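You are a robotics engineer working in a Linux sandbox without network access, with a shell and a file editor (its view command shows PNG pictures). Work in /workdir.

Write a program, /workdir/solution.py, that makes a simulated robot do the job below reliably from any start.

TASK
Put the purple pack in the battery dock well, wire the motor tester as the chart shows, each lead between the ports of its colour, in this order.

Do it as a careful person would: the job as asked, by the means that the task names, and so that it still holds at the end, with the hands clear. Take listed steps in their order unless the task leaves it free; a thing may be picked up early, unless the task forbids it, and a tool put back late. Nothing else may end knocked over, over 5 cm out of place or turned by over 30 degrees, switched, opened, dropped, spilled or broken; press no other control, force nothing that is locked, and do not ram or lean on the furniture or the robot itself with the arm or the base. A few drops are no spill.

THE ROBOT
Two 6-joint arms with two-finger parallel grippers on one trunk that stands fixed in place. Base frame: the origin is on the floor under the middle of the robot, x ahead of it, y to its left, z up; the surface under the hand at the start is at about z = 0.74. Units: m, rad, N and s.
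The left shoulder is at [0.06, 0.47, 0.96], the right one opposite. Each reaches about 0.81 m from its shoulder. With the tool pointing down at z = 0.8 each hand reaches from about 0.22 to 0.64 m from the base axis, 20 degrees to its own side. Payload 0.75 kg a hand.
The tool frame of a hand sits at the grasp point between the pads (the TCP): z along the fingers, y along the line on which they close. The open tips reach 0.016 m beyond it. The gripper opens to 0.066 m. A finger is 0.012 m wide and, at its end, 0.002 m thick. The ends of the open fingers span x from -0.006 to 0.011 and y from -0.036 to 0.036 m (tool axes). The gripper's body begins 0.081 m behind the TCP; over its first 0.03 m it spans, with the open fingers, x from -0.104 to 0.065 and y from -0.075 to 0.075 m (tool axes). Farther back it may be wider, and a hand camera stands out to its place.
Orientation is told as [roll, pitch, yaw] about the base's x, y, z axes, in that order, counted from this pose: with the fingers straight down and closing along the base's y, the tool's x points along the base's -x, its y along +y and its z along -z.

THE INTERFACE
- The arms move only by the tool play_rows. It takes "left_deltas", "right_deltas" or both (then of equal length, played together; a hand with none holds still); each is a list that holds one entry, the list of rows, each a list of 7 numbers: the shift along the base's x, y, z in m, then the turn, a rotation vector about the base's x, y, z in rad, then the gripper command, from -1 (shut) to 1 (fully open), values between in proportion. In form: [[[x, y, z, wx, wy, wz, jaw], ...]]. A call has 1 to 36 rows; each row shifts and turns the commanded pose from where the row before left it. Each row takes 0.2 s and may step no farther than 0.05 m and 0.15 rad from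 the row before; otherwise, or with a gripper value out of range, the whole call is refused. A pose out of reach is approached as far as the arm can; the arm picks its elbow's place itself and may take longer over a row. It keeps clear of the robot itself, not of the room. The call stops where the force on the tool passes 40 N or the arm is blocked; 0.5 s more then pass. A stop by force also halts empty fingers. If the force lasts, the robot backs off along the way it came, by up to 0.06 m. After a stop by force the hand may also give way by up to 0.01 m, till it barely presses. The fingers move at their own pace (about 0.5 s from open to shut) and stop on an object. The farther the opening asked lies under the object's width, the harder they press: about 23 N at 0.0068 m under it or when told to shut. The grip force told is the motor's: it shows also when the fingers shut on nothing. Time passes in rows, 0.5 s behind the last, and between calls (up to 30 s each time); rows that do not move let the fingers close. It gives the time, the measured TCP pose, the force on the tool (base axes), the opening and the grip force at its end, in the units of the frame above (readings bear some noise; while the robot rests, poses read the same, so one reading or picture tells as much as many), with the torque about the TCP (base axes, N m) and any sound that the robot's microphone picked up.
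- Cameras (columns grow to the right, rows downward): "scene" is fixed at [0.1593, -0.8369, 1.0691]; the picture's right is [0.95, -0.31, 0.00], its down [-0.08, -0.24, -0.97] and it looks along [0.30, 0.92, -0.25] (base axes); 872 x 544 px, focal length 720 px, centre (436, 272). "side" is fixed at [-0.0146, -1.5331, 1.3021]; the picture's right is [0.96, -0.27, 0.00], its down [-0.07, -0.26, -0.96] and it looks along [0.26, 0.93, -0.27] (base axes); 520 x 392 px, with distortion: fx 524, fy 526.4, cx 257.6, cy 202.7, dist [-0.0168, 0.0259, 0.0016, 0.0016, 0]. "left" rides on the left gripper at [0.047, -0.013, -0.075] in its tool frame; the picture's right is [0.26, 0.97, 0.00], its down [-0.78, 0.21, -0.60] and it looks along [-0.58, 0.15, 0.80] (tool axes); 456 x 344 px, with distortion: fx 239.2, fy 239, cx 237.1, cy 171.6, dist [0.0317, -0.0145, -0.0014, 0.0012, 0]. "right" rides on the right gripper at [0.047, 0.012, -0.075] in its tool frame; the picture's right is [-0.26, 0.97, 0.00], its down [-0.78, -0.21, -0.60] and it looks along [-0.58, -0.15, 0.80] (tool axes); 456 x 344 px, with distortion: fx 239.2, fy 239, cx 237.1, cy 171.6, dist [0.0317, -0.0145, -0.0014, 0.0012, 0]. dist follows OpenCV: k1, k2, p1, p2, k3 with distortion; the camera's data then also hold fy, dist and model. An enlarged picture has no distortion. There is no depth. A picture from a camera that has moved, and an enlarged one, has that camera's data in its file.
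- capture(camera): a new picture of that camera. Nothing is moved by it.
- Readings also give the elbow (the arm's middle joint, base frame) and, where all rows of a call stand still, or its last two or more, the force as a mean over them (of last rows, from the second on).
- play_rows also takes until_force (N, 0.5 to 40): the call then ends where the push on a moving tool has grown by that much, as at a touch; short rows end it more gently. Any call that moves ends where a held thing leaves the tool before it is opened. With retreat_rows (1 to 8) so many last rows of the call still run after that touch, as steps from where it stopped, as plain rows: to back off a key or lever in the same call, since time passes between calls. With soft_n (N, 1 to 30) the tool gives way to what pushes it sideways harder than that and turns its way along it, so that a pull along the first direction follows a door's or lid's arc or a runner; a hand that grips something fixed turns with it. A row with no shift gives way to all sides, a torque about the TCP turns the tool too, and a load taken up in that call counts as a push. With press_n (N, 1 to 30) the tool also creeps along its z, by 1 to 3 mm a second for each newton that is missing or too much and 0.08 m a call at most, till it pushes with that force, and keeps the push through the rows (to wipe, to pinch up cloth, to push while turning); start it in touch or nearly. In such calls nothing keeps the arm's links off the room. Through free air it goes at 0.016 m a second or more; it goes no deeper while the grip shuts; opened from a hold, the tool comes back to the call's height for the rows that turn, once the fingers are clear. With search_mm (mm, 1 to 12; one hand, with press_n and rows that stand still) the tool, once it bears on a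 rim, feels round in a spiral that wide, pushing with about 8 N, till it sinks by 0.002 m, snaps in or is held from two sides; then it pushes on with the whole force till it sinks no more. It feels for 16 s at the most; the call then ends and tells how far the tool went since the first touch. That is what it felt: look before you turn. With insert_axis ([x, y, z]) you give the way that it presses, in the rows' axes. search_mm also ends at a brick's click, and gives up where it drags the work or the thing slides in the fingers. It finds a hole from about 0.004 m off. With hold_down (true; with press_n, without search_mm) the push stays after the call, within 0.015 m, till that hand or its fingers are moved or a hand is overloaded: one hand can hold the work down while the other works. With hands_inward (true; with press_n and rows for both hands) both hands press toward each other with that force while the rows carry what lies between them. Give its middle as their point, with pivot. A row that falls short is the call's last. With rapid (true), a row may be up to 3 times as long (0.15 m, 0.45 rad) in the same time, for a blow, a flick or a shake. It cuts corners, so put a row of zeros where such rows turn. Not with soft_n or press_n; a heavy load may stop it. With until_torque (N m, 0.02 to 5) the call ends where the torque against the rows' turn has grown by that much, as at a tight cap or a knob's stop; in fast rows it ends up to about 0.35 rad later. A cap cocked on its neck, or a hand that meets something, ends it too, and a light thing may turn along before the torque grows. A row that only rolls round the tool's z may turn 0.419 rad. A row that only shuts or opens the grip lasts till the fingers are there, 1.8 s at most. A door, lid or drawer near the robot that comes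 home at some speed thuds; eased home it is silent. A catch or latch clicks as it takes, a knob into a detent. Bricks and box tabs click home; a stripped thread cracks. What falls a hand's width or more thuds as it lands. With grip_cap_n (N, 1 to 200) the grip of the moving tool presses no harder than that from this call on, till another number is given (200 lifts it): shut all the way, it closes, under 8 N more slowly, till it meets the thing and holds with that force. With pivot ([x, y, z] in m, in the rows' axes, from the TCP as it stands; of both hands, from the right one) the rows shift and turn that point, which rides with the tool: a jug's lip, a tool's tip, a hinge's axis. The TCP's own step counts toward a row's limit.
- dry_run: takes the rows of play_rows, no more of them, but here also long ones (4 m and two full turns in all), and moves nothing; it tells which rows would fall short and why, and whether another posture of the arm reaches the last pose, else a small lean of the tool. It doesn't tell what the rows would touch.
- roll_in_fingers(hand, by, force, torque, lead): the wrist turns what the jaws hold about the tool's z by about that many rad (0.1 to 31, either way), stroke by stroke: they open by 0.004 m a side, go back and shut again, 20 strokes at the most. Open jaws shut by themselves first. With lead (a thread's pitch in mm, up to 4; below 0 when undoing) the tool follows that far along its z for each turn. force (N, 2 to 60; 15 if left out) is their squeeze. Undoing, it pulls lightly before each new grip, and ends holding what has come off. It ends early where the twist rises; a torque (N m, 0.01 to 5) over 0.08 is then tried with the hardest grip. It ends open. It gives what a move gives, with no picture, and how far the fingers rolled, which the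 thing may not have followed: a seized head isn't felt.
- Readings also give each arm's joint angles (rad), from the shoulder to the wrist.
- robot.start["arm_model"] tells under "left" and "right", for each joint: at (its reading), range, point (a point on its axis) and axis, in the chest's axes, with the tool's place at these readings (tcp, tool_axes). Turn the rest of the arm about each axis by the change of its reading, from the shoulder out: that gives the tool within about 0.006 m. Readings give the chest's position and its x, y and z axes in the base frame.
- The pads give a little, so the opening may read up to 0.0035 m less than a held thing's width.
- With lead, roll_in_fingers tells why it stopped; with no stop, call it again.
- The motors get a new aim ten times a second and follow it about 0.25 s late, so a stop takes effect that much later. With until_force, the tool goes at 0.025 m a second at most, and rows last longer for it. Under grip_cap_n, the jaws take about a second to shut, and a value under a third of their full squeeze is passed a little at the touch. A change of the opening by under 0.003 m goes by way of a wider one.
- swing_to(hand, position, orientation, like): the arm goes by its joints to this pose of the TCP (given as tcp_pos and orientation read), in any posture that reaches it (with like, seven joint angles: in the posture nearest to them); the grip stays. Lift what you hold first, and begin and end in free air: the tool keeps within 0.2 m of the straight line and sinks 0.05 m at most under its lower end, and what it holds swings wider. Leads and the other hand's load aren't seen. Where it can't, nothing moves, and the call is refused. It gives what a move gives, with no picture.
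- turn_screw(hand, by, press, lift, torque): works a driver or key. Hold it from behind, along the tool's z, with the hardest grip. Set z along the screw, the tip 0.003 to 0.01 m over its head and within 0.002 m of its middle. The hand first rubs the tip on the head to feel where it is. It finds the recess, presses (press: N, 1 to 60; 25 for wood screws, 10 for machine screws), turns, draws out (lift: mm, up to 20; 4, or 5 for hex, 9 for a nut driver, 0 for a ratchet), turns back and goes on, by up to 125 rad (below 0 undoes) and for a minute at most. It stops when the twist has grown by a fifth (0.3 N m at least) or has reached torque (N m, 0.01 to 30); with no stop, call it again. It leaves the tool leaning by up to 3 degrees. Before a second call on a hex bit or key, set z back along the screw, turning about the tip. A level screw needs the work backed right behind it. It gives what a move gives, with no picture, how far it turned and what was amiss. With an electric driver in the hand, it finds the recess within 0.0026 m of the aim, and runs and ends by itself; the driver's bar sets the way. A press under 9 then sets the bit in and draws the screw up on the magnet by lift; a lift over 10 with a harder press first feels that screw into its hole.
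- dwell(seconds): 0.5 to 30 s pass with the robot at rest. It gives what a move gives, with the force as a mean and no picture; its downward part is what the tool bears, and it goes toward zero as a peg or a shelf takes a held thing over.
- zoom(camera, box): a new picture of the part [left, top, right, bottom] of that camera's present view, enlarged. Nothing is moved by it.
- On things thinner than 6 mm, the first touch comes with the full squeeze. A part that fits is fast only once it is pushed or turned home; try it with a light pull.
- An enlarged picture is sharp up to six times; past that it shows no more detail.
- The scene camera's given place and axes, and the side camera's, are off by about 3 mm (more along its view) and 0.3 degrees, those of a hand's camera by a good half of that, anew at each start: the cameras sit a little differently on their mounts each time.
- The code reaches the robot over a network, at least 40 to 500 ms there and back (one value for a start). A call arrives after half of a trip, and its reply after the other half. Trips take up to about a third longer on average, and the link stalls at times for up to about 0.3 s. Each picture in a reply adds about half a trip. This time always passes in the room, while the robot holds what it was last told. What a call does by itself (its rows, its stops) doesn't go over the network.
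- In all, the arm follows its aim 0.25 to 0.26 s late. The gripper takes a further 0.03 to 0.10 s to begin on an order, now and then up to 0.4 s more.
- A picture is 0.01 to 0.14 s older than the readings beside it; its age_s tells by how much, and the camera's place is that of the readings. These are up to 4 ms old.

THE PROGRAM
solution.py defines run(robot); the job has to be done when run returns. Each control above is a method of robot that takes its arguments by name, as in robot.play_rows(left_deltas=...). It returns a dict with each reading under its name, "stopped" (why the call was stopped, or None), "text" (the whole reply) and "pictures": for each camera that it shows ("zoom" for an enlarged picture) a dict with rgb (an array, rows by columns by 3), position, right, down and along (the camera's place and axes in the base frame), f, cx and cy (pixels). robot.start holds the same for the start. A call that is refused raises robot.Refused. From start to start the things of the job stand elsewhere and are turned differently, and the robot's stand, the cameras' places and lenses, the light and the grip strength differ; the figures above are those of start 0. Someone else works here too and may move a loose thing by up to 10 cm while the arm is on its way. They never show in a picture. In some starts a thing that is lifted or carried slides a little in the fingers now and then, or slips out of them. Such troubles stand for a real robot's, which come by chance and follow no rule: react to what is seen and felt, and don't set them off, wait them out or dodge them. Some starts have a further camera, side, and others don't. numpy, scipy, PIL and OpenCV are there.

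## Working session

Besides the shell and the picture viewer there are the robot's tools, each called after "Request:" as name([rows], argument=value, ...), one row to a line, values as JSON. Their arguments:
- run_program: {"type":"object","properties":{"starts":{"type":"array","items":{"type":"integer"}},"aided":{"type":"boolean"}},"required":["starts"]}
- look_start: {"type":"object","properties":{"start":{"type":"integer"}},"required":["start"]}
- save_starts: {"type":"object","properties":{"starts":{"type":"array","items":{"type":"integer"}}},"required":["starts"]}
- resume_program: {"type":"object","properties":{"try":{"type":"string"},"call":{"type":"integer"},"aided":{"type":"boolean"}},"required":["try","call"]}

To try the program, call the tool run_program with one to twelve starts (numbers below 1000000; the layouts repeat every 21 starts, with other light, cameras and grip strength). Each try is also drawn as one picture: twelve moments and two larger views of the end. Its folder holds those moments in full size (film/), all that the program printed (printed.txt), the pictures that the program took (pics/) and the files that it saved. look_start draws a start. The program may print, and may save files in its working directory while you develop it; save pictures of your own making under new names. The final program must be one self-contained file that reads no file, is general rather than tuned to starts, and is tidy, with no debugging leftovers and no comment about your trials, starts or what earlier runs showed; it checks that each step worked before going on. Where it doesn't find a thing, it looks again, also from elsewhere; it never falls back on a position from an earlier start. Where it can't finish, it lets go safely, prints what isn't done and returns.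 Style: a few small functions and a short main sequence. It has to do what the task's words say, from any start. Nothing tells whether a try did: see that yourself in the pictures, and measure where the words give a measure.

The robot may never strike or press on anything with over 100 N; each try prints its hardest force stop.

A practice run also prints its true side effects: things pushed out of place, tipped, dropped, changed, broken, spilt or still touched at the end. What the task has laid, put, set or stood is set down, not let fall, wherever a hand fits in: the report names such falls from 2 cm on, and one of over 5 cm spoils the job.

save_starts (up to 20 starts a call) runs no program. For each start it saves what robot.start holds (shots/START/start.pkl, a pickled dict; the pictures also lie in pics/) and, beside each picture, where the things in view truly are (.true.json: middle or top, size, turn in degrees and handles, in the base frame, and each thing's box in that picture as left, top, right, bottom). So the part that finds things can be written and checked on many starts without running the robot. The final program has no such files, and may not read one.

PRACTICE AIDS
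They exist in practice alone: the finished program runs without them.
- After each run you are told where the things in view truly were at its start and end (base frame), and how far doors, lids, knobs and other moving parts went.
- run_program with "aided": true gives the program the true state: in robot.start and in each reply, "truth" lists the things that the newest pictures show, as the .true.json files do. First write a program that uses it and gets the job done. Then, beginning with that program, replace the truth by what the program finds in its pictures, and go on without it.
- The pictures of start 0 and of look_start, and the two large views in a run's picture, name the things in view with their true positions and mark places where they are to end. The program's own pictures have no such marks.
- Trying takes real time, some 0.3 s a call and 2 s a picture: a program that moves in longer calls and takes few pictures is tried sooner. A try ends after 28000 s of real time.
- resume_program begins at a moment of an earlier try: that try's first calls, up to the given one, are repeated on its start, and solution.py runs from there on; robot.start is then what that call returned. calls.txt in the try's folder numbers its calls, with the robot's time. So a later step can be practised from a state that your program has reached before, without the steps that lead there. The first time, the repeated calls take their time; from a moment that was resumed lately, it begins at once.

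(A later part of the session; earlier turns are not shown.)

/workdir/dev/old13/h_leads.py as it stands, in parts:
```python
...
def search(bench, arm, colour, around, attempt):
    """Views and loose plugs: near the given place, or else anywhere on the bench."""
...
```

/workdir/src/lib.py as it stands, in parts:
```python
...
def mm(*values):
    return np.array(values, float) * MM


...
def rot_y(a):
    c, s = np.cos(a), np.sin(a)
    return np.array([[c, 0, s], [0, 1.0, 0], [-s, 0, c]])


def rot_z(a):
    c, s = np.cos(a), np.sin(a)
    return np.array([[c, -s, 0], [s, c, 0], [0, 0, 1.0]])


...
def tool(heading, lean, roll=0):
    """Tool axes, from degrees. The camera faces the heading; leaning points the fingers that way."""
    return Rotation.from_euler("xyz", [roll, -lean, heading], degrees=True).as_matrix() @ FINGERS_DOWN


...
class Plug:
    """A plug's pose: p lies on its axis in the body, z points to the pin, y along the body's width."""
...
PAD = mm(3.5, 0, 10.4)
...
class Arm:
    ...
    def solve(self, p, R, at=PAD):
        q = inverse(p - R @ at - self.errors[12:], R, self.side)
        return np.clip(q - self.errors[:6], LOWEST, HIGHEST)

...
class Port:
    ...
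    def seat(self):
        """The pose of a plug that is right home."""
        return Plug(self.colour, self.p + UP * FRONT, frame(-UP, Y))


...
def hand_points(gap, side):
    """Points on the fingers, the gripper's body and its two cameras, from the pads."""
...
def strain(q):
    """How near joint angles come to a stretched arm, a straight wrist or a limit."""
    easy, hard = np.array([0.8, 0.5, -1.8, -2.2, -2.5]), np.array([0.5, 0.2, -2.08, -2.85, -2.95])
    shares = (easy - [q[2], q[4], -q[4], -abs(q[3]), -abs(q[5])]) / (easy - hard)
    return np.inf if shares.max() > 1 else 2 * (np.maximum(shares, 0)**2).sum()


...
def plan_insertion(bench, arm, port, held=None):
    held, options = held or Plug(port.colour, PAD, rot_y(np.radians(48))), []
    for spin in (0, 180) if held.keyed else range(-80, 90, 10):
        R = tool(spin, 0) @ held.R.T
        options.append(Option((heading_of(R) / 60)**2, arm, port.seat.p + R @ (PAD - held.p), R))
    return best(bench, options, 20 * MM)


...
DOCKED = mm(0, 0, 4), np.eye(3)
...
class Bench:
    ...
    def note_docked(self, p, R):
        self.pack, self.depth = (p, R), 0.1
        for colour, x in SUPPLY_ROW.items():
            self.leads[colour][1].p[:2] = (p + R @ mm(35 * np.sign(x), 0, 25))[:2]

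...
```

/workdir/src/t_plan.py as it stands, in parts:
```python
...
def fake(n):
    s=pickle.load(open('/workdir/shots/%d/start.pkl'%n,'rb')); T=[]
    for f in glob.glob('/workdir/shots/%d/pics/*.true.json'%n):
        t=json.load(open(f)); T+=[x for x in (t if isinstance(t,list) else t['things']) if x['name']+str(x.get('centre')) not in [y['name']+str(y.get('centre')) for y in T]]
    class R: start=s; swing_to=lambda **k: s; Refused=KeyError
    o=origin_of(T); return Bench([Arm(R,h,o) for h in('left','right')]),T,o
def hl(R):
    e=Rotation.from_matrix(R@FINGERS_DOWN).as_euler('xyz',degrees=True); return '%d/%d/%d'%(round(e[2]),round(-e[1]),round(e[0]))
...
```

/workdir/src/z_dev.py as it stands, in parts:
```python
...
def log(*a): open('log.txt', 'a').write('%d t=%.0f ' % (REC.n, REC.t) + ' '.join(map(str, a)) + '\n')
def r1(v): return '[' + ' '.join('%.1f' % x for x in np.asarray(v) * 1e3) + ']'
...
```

```bash
cd /workdir/runs/025_start45; awk '$1>=543 && $1<=573' log.txt | cut -c1-200 | head -70; cd ../025_start49; echo; awk '($1>=114 && $1<=160)' log.txt | grep -v "grasp plan" | cut -c1-170 | head -70
```

```text
544 t=895     look right pic 114 False corr [0.0 0.0 0.0] at [12.6 90.1 74.4] 0/62/0 gap 10.0
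544 t=895   held [5.0 0.4 16.0] slant 62 yaw -0.1 s0.43 tip err [66.4 47.5 40.7] true slant -16
546 t=898       shift to [18.0 93.8 39.0] off [-0.5 -3.5 -3.5]
547 t=900       shift to [18.0 92.6 37.0] off [0.5 -0.3 -0.9]
548 t=900       shift to [18.0 92.0 35.5] off [0.5 0.4 0.9]
549 t=902       shift to [18.0 92.0 31.0] off [0.8 -0.1 2.2]
550 t=902       push 1.5 to [18.8 91.9 29.5] off [0.1 0.3 3.5] F [1.3, 0.5, 2.1] gap 10.0
551 t=904       push 4.0 to [18.9 92.2 29.5] off [0.3 0.0 1.0] F [5.3, 3.2, 3.5] gap 10.0
551 t=904   IN HOLE [1.2 0.2 -3.5]
552 t=905       push 2.0 to [18.0 92.0 28.0] off [1.2 0.2 2.1] F [6.5, 5.4, 2.7] gap 10.0
553 t=906       push 4.5 to [18.0 92.0 27.6] off [1.2 0.2 2.3] F [7.0, 7.5, 5.2] gap 10.0
554 t=907       push 7.0 to [18.0 92.0 27.4] off [-0.6 -0.4 1.7] F [9.2, 9.0, 6.2] gap 10.1
555 t=908       push 9.5 to [18.0 92.0 26.6] off [-1.9 -0.3 2.0] F [7.9, 6.5, 9.5] gap 10.0
556 t=909       push 12.0 to [18.0 92.0 26.1] off [-4.8 -0.1 1.5] F [6.8, 3.8, 14.0] gap 10.0
557 t=910       push 12.0 to [18.0 92.0 25.1] off [-4.8 0.1 2.2] F [5.8, 2.9, 15.1] gap 10.0
558 t=911       push 14.5 to [18.0 92.0 24.8] off [-6.5 0.6 1.4] F [5.8, 3.0, 19.2] gap 10.0
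559 t=912       push 14.5 to [18.0 92.0 23.7] off [-7.0 0.6 2.2] F [4.3, 1.1, 20.3] gap 10.0
560 t=913       push 17.0 to [18.0 92.0 23.3] off [-9.3 1.2 0.8] F [2.9, 0.3, 25.7] gap 10.0
561 t=914       push 17.0 to [18.0 92.0 21.6] off [-9.8 1.5 2.2] F [2.5, -0.3, 24.3] gap 10.0
562 t=915       push 19.5 to [18.0 92.0 21.3] off [-11.7 2.0 -0.1] F [5.8, 0.7, 26.2] gap 10.3
563 t=916       push 19.5 to [18.0 92.0 18.7] off [-12.0 2.5 1.5] F [4.6, 1.5, 26.9] gap 9.9
564 t=917       push 19.5 to [18.0 92.0 17.7] off [-12.0 3.0 2.1] F [4.0, 1.5, 27.9] gap 9.8
565 t=918       push 22.0 to [18.0 92.0 17.3] off [-13.7 3.8 -1.0] F [7.4, 4.0, 26.3] gap 10.0
566 t=919       push 22.0 to [18.0 92.0 15.3] off [-13.8 3.9 0.7] F [4.5, -0.2, 30.1] gap 9.9
567 t=920       push 0.0 to [3.6 91.8 42.9] off [1.0 -0.4 1.1] F [1.4, -0.4, 1.0] gap 9.9
567 t=920   HOME [-12.9 3.2 -8.0]
568 t=922    ! {'stopped': 'stopped in row 4 (right hand): the force on the tool passed its limit at 40 N (the readings are from after the stop); the commanded pose is now the measured one'}
569 t=923 ** SETBACK stopped in row 4 (right hand): the force on the tool passed its limit at 40 N (the readings are from after the stop); the commanded pose is now the measured one
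570 t=925    ! {'stopped': 'stopped in row 4 (right hand): the held thing left the tool; the commanded pose is now the measured one'}
571 t=926 ** SETBACK stopped in row 4 (right hand): the held thing left the tool; the commanded pose is now the measured one
572 t=928    grip 18 gap 17.9 [6.4 87.9 65.7]
573 t=929 == PLUG red tester cpu 133

114 t=186 == PLUG white motor cpu 29
116 t=191     look left pic 30 238 corr [0.1 0.1 0.1] at [-80.6 126.5 178.7] -75/0/15 gap 66.2
118 t=195     look left pic 31 230 corr [-0.1 -0.2 -0.1] at [-57.6 151.4 159.4] 10/0/-15 gap 66.2
118 t=195   found [3.2 120.2 40.3] az-162 dip-12 s0.57 roll0 err [4.3 -0.3 -1.7] 12d | [-64.7 232.5 25.1] az62 dip54 s0.33 roll-0 | [-61.3 65.9 5.6] az175 dip-7 s0.21 rol
118 t=195  chosen left [3.2 120.2 40.3]
120 t=199     look left pic 32 114 corr [-0.0 -0.1 -0.2] at [-24.7 112.2 92.9] 18/28/0 gap 25.8
120 t=199   found [0.1 121.7 47.4] az-159 dip-4 s0.55 roll-0 err [1.2 1.2 5.4] 7d
120 t=199   fit [-1.0 121.1 42.6] az-162 dip-1 s0.50 roll89 err [0.1 0.6 0.6] 3d
122 t=204     look left pic 33 32 corr [0.0 0.1 -0.2] at [-12.9 118.2 62.2] 18/29/0 gap 25.8
122 t=204   found [-2.2 121.1 48.0] az-161 dip-10 s0.57 roll0 err [-1.2 0.6 6.0] 10d
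122 t=204   fit [-0.6 121.3 41.9] az-162 dip1 s0.53 roll89 err [0.5 0.8 -0.1] 3d
124 t=211       nudge to [-3.7 120.2 47.5] off [-0.9 -0.8 0.4]
125 t=212       push 0.0 to [-1.8 120.9 44.1] off [0.2 0.5 0.4] F [-2.3, 1.8, 0.9] gap 25.8
126 t=213    grip 0 gap 8.0 [-2.0 121.8 43.2]
128 t=215     look left pic 34 40 corr [-0.0 0.2 -0.3] at [-3.6 122.5 74.7] 18/30/2 gap 8.0
128 t=215   held [2.5 0.3 11.4] slant 120 yaw 0.2 s0.32 tip err [-22.6 -26.7 -1.2] true slant -60
128 t=215   plan_pivot 0.0 [-75.4 200.0 29.0] 0/5/0
130 t=218     look left pic 35 65 corr [0.0 0.0 0.4] at [-81.2 201.1 52.3] 0/5/0 gap 7.9
131 t=219       nudge to [-63.0 200.0 34.0] off [0.6 -0.5 0.9]
132 t=220    grip 0 gap 8.5 [-78.6 199.4 48.0]
133 t=221       push 0.0 to [-63.0 200.0 34.0] off [0.1 -0.9 2.1] F [-1.9, -0.2, 5.2] gap 8.5
134 t=222       push 0.0 to [-63.0 200.0 34.0] off [-0.0 -1.4 3.1] F [-1.6, 2.0, 5.1] gap 8.6
135 t=223       push 0.2 to [-63.0 200.0 34.0] off [-0.2 -1.7 3.1] F [-3.9, 2.2, 6.4] gap 8.9
136 t=224       push 0.9 to [-63.0 200.0 34.0] off [-1.0 -1.9 3.6] F [-2.1, 1.5, 7.2] gap 8.4
137 t=225       push 1.7 to [-63.0 200.0 34.0] off [-1.2 -2.1 3.2] F [-2.9, 1.1, 7.6] gap 8.8
138 t=226       push 2.4 to [-63.0 200.0 34.0] off [-0.7 -1.9 2.7] F [-1.8, 1.3, 6.4] gap 8.7
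139 t=226       push 2.5 to [-63.0 200.0 34.0] off [-1.3 -1.3 1.2] F [-2.4, 1.2, 6.2] gap 8.9
140 t=227    grip 0 gap 7.7 [-76.2 198.4 24.0]
142 t=229     look left pic 36 34 corr [0.1 0.0 0.0] at [-97.8 200.4 62.6] 0/5/0 gap 7.7
142 t=229   held [6.7 0.8 8.6] slant 61 yaw 0.8 s0.44 tip err [-17.7 17.8 0.1] true slant 4
142 t=229   plan_pivot 0.0 [-75.4 200.0 29.0] 0/5/0
144 t=231     look left pic 37 65 corr [-0.1 -0.0 0.2] at [-80.2 201.1 50.7] 0/5/0 gap 7.7
145 t=233       nudge to [-63.0 200.0 34.0] off [1.4 -0.2 1.6]
146 t=233       nudge to [-63.0 200.0 34.0] off [-1.1 -0.5 -0.5]
147 t=234       nudge to [-63.0 200.0 34.0] off [-1.0 -0.1 -0.6]
148 t=235    grip 0 gap 8.4 [-80.0 200.3 47.6]
149 t=236       push 0.0 to [-63.0 200.0 34.0] off [-1.0 -0.4 -0.6] F [0.2, -0.8, 0.6] gap 8.4
150 t=237       push 0.0 to [-63.0 200.0 34.0] off [-2.0 -0.1 -1.1] F [-0.6, 0.3, 1.3] gap 8.4
151 t=238       push 0.2 to [-63.0 200.0 34.0] off [-0.4 0.6 -0.4] F [0.3, -0.7, 2.1] gap 8.4
152 t=239       push 0.9 to [-63.0 200.0 34.0] off [-2.5 1.7 -3.0] F [-1.1, 0.2, 1.9] gap 8.4
153 t=240       push 1.7 to [-63.0 200.0 34.0] off [-3.4 0.8 -2.8] F [-0.8, -0.3, 2.1] gap 8.4
154 t=240       push 2.4 to [-63.0 200.0 34.0] off [-2.8 1.6 -2.8] F [-0.4, -0.1, 1.3] gap 8.4
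155 t=241       push 2.5 to [-63.0 200.0 34.0] off [-2.6 1.2 -2.1] F [-0.6, 0.1, 2.9] gap 8.4
156 t=242    grip 0 gap 7.6 [-77.5 201.0 21.6]
158 t=244     look left pic 38 36 corr [0.1 -0.0 0.0] at [-100.9 200.9 60.4] 0/4/0 gap 7.6
158 t=244   held [6.9 1.0 8.5] slant 61 yaw 1.0 s0.45 tip err [-18.4 18.8 -0.1] true slant 2
158 t=244 ** SETBACK no pose to plug in from
159 t=246   plan_release 1.7 [-91.5 211.0 14.7] 0/1/0
```

```bash
cd /workdir/src; cat > t_piv2.py <<'E'
import glob,re,numpy as np
rows=[]
for f in sorted(glob.glob('/workdir/runs/02[0-5]*/log.txt')):
    col=None; last=None; pend=None
    for l in open(f):
        m=re.search(r'== PLUG (\w+)',l)
        if m: col=m[1]
        m=re.search(r'held \[(\S+) (\S+) (\S+)\] slant (\S+)',l)
        if m:
            h=[float(m[1]),float(m[3]),float(m[4])]
            if pend: rows.append((col=='white',*pend,*h)); pend=None
            last=h
        if 'plan_pivot' in l: pend=last
R=np.array(rows,float)
def loc(x,z,s):
    s=np.radians(s); dx,dz=x-3.5,z-10.4
    return dx*np.sin(s)+dz*np.cos(s), dx*np.cos(s)-dz*np.sin(s)
a0,d0=loc(*R[:,1:4].T); a1,d1=loc(*R[:,4:7].T)
for w in (0,1):
    m=(R[:,0]==w)&(R[:,3]>66)
    A=np.c_[np.ones(m.sum()),a0[m],d0[m],R[m,3]-90]
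    for name,y in (('slant',R[m,6]),('along',a1[m]),('deep',d1[m])):
        c=np.linalg.lstsq(A,y,rcond=None)[0]; print(w,m.sum(),name,c.round(2),'res',(A@c-y).std().round(2),'sd',y.std().round(2))
    print('  a0',a0[m].mean().round(1),a0[m].std().round(1),'d0',d0[m].mean().round(1),d0[m].std().round(1))
    m=(R[:,0]==w); A=np.c_[np.ones(m.sum()),a1[m],d1[m]]; c=np.linalg.lstsq(A,R[m,6],rcond=None)[0]; print('  after-only',c.round(2),(A@c-R[m,6]).std().round(2))
m=R[:,0]==1
print(np.c_[a0,d0,R[:,3],a1,d1,R[:,6]][m].round(1))
E
python3 t_piv2.py
```

```text
0 102 slant [57.44  0.81  0.82  0.12] res 4.3 sd 4.7
0 102 along [-0.14  0.71 -0.55  0.02] res 1.06 sd 1.78
0 102 deep [2.16 0.03 0.97 0.05] res 1.29 sd 2.19
  a0 -0.2 1.3 d0 -2.1 1.9
  after-only [54.94  0.07  0.61] 4.54
1 28 slant [50.84  0.49 -0.66  0.14] res 7.66 sd 7.9
1 28 along [-0.5   0.99 -0.48  0.06] res 0.8 sd 1.78
1 28 deep [ 2.98 -0.22  0.9   0.  ] res 0.76 sd 1.77
  a0 -1.1 1.3 d0 -3.7 1.7
  after-only [ 5.366e+01  1.000e-02 -0.000e+00] 7.93
[[-2.70e+00 -2.60e+00  7.90e+01 -2.80e+00  7.00e-01  5.20e+01]
 [-3.70e+00 -1.80e+00  1.20e+02 -2.10e+00  2.20e+00  5.50e+01]
 [-2.90e+00 -7.20e+00  9.40e+01  1.20e+00 -2.40e+00  4.60e+01]
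 [-2.50e+00 -2.60e+00  8.10e+01 -1.90e+00 -3.00e-01  5.30e+01]
 [-3.30e+00 -3.80e+00  1.10e+02  5.00e-01  4.00e-01  5.00e+01]
 [-2.10e+00 -2.60e+00  8.90e+01 -2.50e+00  6.00e-01  5.30e+01]
 [ 0.00e+00 -6.00e+00  6.10e+01  2.00e+00 -3.10e+00  3.70e+01]
 [-9.00e-01 -5.50e+00  8.70e+01  7.00e-01 -2.00e+00  4.50e+01]
 [ 2.00e-01 -5.70e+00  9.40e+01  3.30e+00 -3.10e+00  4.60e+01]
 [-2.00e-01 -3.90e+00  9.60e+01  2.90e+00 -1.10e+00  4.60e+01]
 [-8.00e-01 -3.50e+00  8.90e+01  9.00e-01  1.10e+00  5.40e+01]
 [ 8.00e-01  1.50e+00  6.30e+01  6.00e-01  6.00e-01  5.80e+01]
 [ 6.00e-01  6.00e-01  5.80e+01  1.20e+00  1.80e+00  6.30e+01]
 [-4.00e-01 -7.40e+00  9.00e+01  1.20e+00 -5.60e+00  8.90e+01]
 [ 1.20e+00 -5.60e+00  8.90e+01  3.50e+00 -2.50e+00  4.50e+01]
 [-1.80e+00 -3.90e+00  1.10e+02 -4.00e-01 -0.00e+00  5.60e+01]
 [-3.00e+00 -2.50e+00  9.90e+01 -2.70e+00  1.20e+00  5.00e+01]
 [-1.00e+00 -4.20e+00  9.60e+01  6.00e-01 -7.00e-01  5.10e+01]
 [-2.10e+00 -4.50e+00  9.00e+01  1.00e-01  6.00e-01  5.60e+01]
 [-1.40e+00 -4.80e+00  9.60e+01  2.00e-01 -1.30e+00  5.40e+01]
 [-9.00e-01 -2.10e+00  8.70e+01 -9.00e-01  1.60e+00  5.10e+01]
 [ 3.00e-01 -9.00e-01  1.00e+02  4.00e-01  1.90e+00  5.50e+01]
 [-1.40e+00 -4.00e-01  1.20e+02  1.90e+00  3.10e+00  6.10e+01]
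 [ 1.90e+00  3.10e+00  6.10e+01  2.10e+00  3.30e+00  6.10e+01]
 [ 2.10e+00 -9.00e-01  5.40e+01  1.80e+00 -0.00e+00  5.30e+01]
 [ 1.80e+00 -0.00e+00  5.30e+01  1.80e+00  5.00e-01  5.20e+01]
 [-3.00e-01  0.00e+00  5.50e+01 -6.00e-01  1.00e+00  5.50e+01]
 [-6.00e-01  1.00e+00  5.50e+01 -7.00e-01  1.70e+00  4.50e+01]
 [-1.20e+00 -4.80e+00  8.90e+01  1.10e+00  4.00e-01  5.20e+01]
 [-1.90e+00 -2.70e+00  1.27e+02  1.50e+00  1.00e+00  5.80e+01]
 [ 7.00e-01 -2.30e+00  1.07e+02  2.40e+00  9.00e-01  5.60e+01]
 [-6.00e-01 -3.60e+00  1.21e+02  2.90e+00 -2.00e-01  5.80e+01]
 [-2.00e-01 -4.60e+00  8.90e+01  2.30e+00  0.00e+00  5.20e+01]
 [ 1.40e+00 -1.40e+00  9.10e+01  1.10e+00  1.20e+00  5.40e+01]
 [-5.00e-01 -4.80e+00  7.80e+01  1.00e+00 -2.00e-01  5.30e+01]
 [ 4.00e-01 -3.90e+00  1.18e+02  2.40e+00 -1.00e-01  5.70e+01]]
```

```bash
cd /workdir/src; cat t_plan.py; ls /workdir/runs/025_start49 | head -30; grep -n "plan_pivot\|held \|SETBACK\|chosen\|grip" /workdir/runs/025_start49/log.txt | sed -n 14,50p | cut -c1-150
```

```text
from tools import *
import time
def fake(n):
    s=pickle.load(open('/workdir/shots/%d/start.pkl'%n,'rb')); T=[]
    for f in glob.glob('/workdir/shots/%d/pics/*.true.json'%n):
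        t=json.load(open(f)); T+=[x for x in (t if isinstance(t,list) else t['things']) if x['name']+str(x.get('centre')) not in [y['name']+str(y.get('centre')) for y in T]]
    class R: start=s; swing_to=lambda **k: s; Refused=KeyError
    o=origin_of(T); return Bench([Arm(R,h,o) for h in('left','right')]),T,o
def hl(R):
    e=Rotation.from_matrix(R@FINGERS_DOWN).as_euler('xyz',degrees=True); return '%d/%d/%d'%(round(e[2]),round(-e[1]),round(e[0]))
if __name__=='__main__':
  for n in range(20):
    b,T,o=fake(n); pk=[t for t in T if 'pack' in t['name']][0]; pose=(np.r_[(pk['centre']-o)[:2],0],rot_z(np.radians(pk['yaw']+90))); b.depth=max(.1,pose[0][0]+.055)
    t0=time.time(); c,g,way,goal=plan_pack(b,b.arms[1],pose); s='%2d %s pack %d: %.1f %s'%(n,o[:2].round(2),(pk['yaw']+270)%360-180,c,g and (hl(g[1])+' %d'%(g[0][0]*1e3)))
    if goal is not DOCKED: c,g,_,g2=plan_pack(b,b.arms[1],goal); s+=' via %d: %.1f %s %d %s'%(np.degrees(rotvec(goal[1])[2]),c,hl(g[1]),g[0][0]*1e3,g2 is DOCKED)
    s+=' %.1fs |'%(time.time()-t0); b.note_docked(*DOCKED)
    for col,ports in b.leads.items():
        s+=' '+col[0]+':'
        for a in b.arms:
            cs=[plan_insertion(b,a,p) for p in ports]
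            if min(cs).cost<99: s+=a.name[0].upper()+','.join('%.1f(%s)'%(x.cost,hl(x.R).split('/')[0]) if x.cost<99 else '-' for x in cs)
        for p in ports: p.filled=True
    print(s)
calls.txt
film
film.png
log.txt
pics
printed.txt
rec.pkl
snap_114.pkl
snap_15.pkl
snap_163.pkl
snap_211.pkl
snap_279.pkl
snap_313.pkl
snap_364.pkl
snap_40.pkl
snap_415.pkl
snap_447.pkl
snap_517.pkl
snap_567.pkl
snap_636.pkl
snap_706.pkl
snap_759.pkl
snap_78.pkl
snap_811.pkl
solution.py
138:128 t=215   plan_pivot 0.0 [-75.4 200.0 29.0] 0/5/0
141:132 t=220    grip 0 gap 8.5 [-78.6 199.4 48.0]
149:140 t=227    grip 0 gap 7.7 [-76.2 198.4 24.0]
151:142 t=229   held [6.7 0.8 8.6] slant 61 yaw 0.8 s0.44 tip err [-17.7 17.8 0.1] true slant 4
152:142 t=229   plan_pivot 0.0 [-75.4 200.0 29.0] 0/5/0
157:148 t=235    grip 0 gap 8.4 [-80.0 200.3 47.6]
165:156 t=242    grip 0 gap 7.6 [-77.5 201.0 21.6]
167:158 t=244   held [6.9 1.0 8.5] slant 61 yaw 1.0 s0.45 tip err [-18.4 18.8 -0.1] true slant 2
168:158 t=244 ** SETBACK no pose to plug in from
170:162 t=250    grip 26 gap 25.9 [-89.5 210.1 15.8]
179:167 t=260  chosen left [-90.9 210.9 16.8]
192:176 t=281    grip 0 gap 7.8 [-90.7 209.7 17.1]
194:178 t=282   held [4.7 0.7 12.4] slant 54 yaw 0.4 s0.40 tip err [-17.6 20.1 -0.1] true slant -13
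195:178 t=282   plan_pivot 0.0 [-75.4 200.0 29.0] 0/5/0
198:182 t=288    grip 0 gap 8.3 [-79.4 199.9 46.3]
206:190 t=295    grip 0 gap 8.0 [-77.9 199.3 22.1]
208:192 t=297   held [4.9 0.7 11.5] slant 53 yaw 0.6 s0.42 tip err [-15.4 15.1 0.4] true slant 4
209:192 t=297   plan_pivot 0.0 [-75.4 200.0 29.0] 0/5/0
212:196 t=302    grip 0 gap 8.3 [-77.5 199.2 48.5]
220:204 t=310    grip 0 gap 8.0 [-77.0 199.6 23.0]
222:206 t=312   held [5.2 0.5 11.1] slant 52 yaw 0.4 s0.41 tip err [-15.1 15.1 0.9] true slant 4
223:206 t=312 ** SETBACK no pose to plug in from
225:210 t=319    grip 26 gap 25.8 [-92.3 210.1 16.7]
234:215 t=328  chosen left [-96.3 210.8 19.3]
248:225 t=353    grip 0 gap 7.9 [-92.8 211.1 17.4]
250:227 t=354   held [2.5 0.5 8.8] slant 48 yaw 0.8 s0.46 tip err [-17.1 19.3 -1.5] true slant -12
253:230 t=361   held [3.3 0.5 10.2] slant 55 yaw 0.8 s0.46 tip err [4.0 1.1 -0.8] true slant 47
254:230 t=361   plan_pivot 0.0 [-75.4 200.0 29.0] 0/5/0
257:234 t=370    grip 0 gap 8.6 [-79.7 201.0 45.8]
265:242 t=377    grip 0 gap 7.9 [-79.3 198.2 22.8]
267:244 t=379   held [3.6 0.6 9.2] slant 55 yaw 0.1 s0.48 tip err [-16.7 16.5 0.3] true slant 4
268:244 t=379   plan_pivot 0.0 [-75.4 200.0 29.0] 0/5/0
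271:248 t=383    grip 0 gap 8.4 [-79.8 199.5 47.8]
279:256 t=391    grip 0 gap 7.8 [-76.8 200.9 22.2]
281:258 t=393   held [4.2 0.7 8.7] slant 45 yaw 0.5 s0.44 tip err [-13.7 13.9 0.3] true slant 4
284:261 t=399   held [5.1 -0.1 8.5] slant 46 yaw 0.4 s0.44 tip err [-0.1 0.8 -0.2] true slant 45
286:263 t=401   held [4.7 0.9 9.3] slant 46 yaw 0.3 s0.44 tip err [0.7 -0.5 -0.8] true slant 45
```

```bash
cd /workdir/src; cat > t_feas.py <<'E'
from t_plan import *
for n in range(20):
    b,T,o=fake(n); b.note_docked(*DOCKED); s='%2d %s'%(n,o[:2].round(2))
    for col,ports in b.leads.items():
        arm=min(b.arms,key=lambda arm: sum(plan_insertion(b,arm,p).cost for p in ports))
        s+=' %s%s:'%(col[0],arm.name[0].upper())
        for p in ports:
            ok=[sl for sl in range(34,68,2) if plan_insertion(b,arm,p,Plug(col,PAD,rot_y(np.radians(sl)))).cost<99]
            s+='%d-%d,'%(ok[0],ok[-1]) if ok else 'none,'
            p.filled=True
    print(s)
E
python3 t_feas.py
```

```text
 0 [ 0.54 -0.15] wL:34-56,34-56, oL:34-66,34-66, yL:34-66,34-66, bL:34-66,34-66, rR:34-66,34-66, bR:34-66,34-66,
 1 [ 0.54 -0.1 ] wL:34-56,34-56, oL:34-66,34-66, yL:34-66,34-66, bL:34-66,34-66, rR:34-66,34-66, bR:34-66,34-66,
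 2 [ 0.54 -0.1 ] wL:34-56,34-56, oL:34-66,34-66, yL:34-66,34-66, bL:34-66,34-66, rR:34-66,34-66, bR:34-66,34-66,
 3 [ 0.49 -0.1 ] wL:34-56,34-56, oL:34-66,34-66, yL:34-66,34-66, bL:34-66,34-66, rR:34-66,34-66, bR:34-66,34-66,
 4 [ 0.49 -0.15] wL:34-56,34-56, oL:34-66,34-66, yL:34-66,34-66, bL:34-66,34-66, rR:34-66,34-66, bR:34-66,34-66,
 5 [ 0.49 -0.1 ] wL:34-56,34-56, oL:34-66,34-66, yL:34-66,34-66, bL:34-66,34-66, rR:34-66,34-66, bR:34-66,34-66,
 6 [ 0.49 -0.1 ] wL:34-56,34-56, oL:34-66,34-66, yL:34-66,34-66, bL:34-66,34-66, rR:34-66,34-66, bR:34-66,34-66,
 7 [ 0.54 -0.05] wL:34-56,34-56, oL:34-66,34-66, yL:34-66,34-66, bL:34-66,34-66, rR:36-66,34-66, bL:34-66,34-66,
 8 [ 0.54 -0.  ] wL:34-56,34-56, oL:34-66,34-66, yL:34-66,34-66, bL:34-66,34-66, rL:34-66,34-66, bL:34-66,34-66,
 9 [ 0.49 -0.15] wL:34-56,34-56, oL:34-66,34-66, yL:34-66,34-66, bL:34-66,34-66, rR:34-66,34-66, bR:34-66,34-66,
10 [ 0.49 -0.15] wL:34-56,34-56, oL:34-66,34-66, yL:34-66,34-66, bL:34-66,34-66, rR:34-66,34-66, bR:34-66,34-66,
11 [ 0.49 -0.15] wL:34-56,34-56, oL:34-66,34-66, yL:34-66,34-66, bL:34-66,34-66, rR:34-66,34-66, bR:34-66,34-66,
12 [ 0.54 -0.1 ] wL:34-56,34-56, oL:34-66,34-66, yL:34-66,34-66, bL:34-66,34-66, rR:34-66,34-66, bR:34-66,34-66,
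13 [ 0.49 -0.15] wL:34-56,34-56, oL:34-66,34-66, yL:34-66,34-66, bL:34-66,34-66, rR:34-66,34-66, bR:34-66,34-66,
14 [ 0.49 -0.  ] wL:34-56,34-56, oL:34-66,34-66, yL:34-66,34-66, bL:34-66,34-66, rL:34-66,34-66, bL:34-66,34-66,
15 [ 0.49 -0.15] wL:34-56,34-56, oL:34-66,34-66, yL:34-66,34-66, bL:34-66,34-66, rR:34-66,34-66, bR:34-66,34-66,
16 [ 0.54 -0.15] wL:34-56,34-56, oL:34-66,34-66, yL:34-66,34-66, bL:34-66,34-66, rR:34-66,34-66, bR:34-66,34-66,
17 [ 0.49 -0.2 ] wL:34-56,34-56, oL:34-66,34-66, yL:34-66,34-66, bL:34-66,34-66, rR:34-66,34-66, bR:34-66,34-66,
18 [ 0.49 -0.05] wL:34-56,34-56, oL:34-66,34-66, yL:34-66,34-66, bL:34-66,34-66, rR:34-66,34-66, bL:34-66,34-66,
19 [ 0.54 -0.1 ] wL:34-56,34-56, oL:34-66,34-66, yL:34-66,34-66, bL:34-66,34-66, rR:34-66,34-66, bR:34-66,34-66,
```

```bash
cd /workdir/src; cat > t_tmp.py <<'E'
from t_plan import *
b,T,o=fake(7); b.note_docked(*DOCKED); arm=b.arms[0]; port=b.leads['white'][1]
for sl,p in ((50,PAD),(53,mm(4.9,.7,11.5)),(56,PAD),(58,PAD),(61,mm(6.9,1,8.5))):
    held=Plug('white',p,rot_y(np.radians(sl))@rot_z(np.pi/2*(sl in(53,61))))
    for spin in (0,180):
        R=tool(spin,0)@held.R.T; P=port.seat.p+R@(PAD-held.p); local=hand_points(.02,-1); pts=P+local@R.T
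        room=pts[:,2].copy()
        for box in b.obstacles:
            out=np.maximum(box[0::2]-pts,pts-box[1::2]); room=np.minimum(room,np.linalg.norm(np.maximum(out,0),axis=1)+np.minimum(out.max(1),0))
        lev=np.linalg.norm(local,axis=1); k=np.argmin(np.where(lev>.025,room/lev,9))
        print(sl,spin,hl(R),'strain %.2f'%strain(arm.solve(P,R)),arm.solve(P,R).round(2),'least %.3f'%(room[k]/lev[k]),r1(local[k]+PAD),r1(pts[k]))
E
python3 t_tmp.py
```

```text
50 0 0/50/0 strain 0.10 [ 0.57  0.71  1.7  -1.68  0.43  2.09] least 0.172 [ 65. -13. -67.] [-50.8 269.   50.6]
50 180 180/50/0 strain inf [ 0.34  1.2   0.48  0.32  2.1  -2.73] least 0.497 [ 65. -25. -67.] [146.8 307.   50.6]
53 0 90/53/0 strain inf [ 0.65  1.2   0.48 -0.75  1.93  2.16] least 0.138 [ 65. -13. -67.] [ 61.7 183.1  47.2]
53 180 -90/53/0 strain 0.00 [ 0.14  0.97  1.17  1.06  1.14 -1.98] least -0.007 [ 65. -25. -67.] [ 22.3 380.9  47.2]
56 0 0/56/0 strain 0.00 [ 0.59  0.73  1.74 -1.97  0.52  2.38] least 0.068 [ 65. -13. -67.] [-50.6 269.   40.3]
56 180 180/56/0 strain inf [ 0.33  1.2   0.48  0.36  2.1  -2.71] least 0.395 [ 65. -25. -67.] [146.6 307.   40.3]
58 0 0/58/0 strain 0.00 [ 0.6   0.74  1.76 -2.04  0.56  2.45] least 0.034 [ 65. -13. -67.] [-50.2 269.   36.9]
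58 180 180/58/0 strain inf [ 0.33  1.2   0.48  0.38  2.1  -2.71] least 0.361 [ 65. -25. -67.] [146.2 307.   36.9]
61 0 90/61/0 strain inf [ 0.67  1.2   0.48 -0.85  2.    2.15] least 0.003 [ 65. -13. -67.] [ 62.  187.8  33.8]
61 180 -90/61/0 strain 0.00 [ 0.12  1.02  1.16  1.2   1.2  -2.08] least -0.032 [ 53. -25. -67.] [ 22.  370.4  44.3]
```

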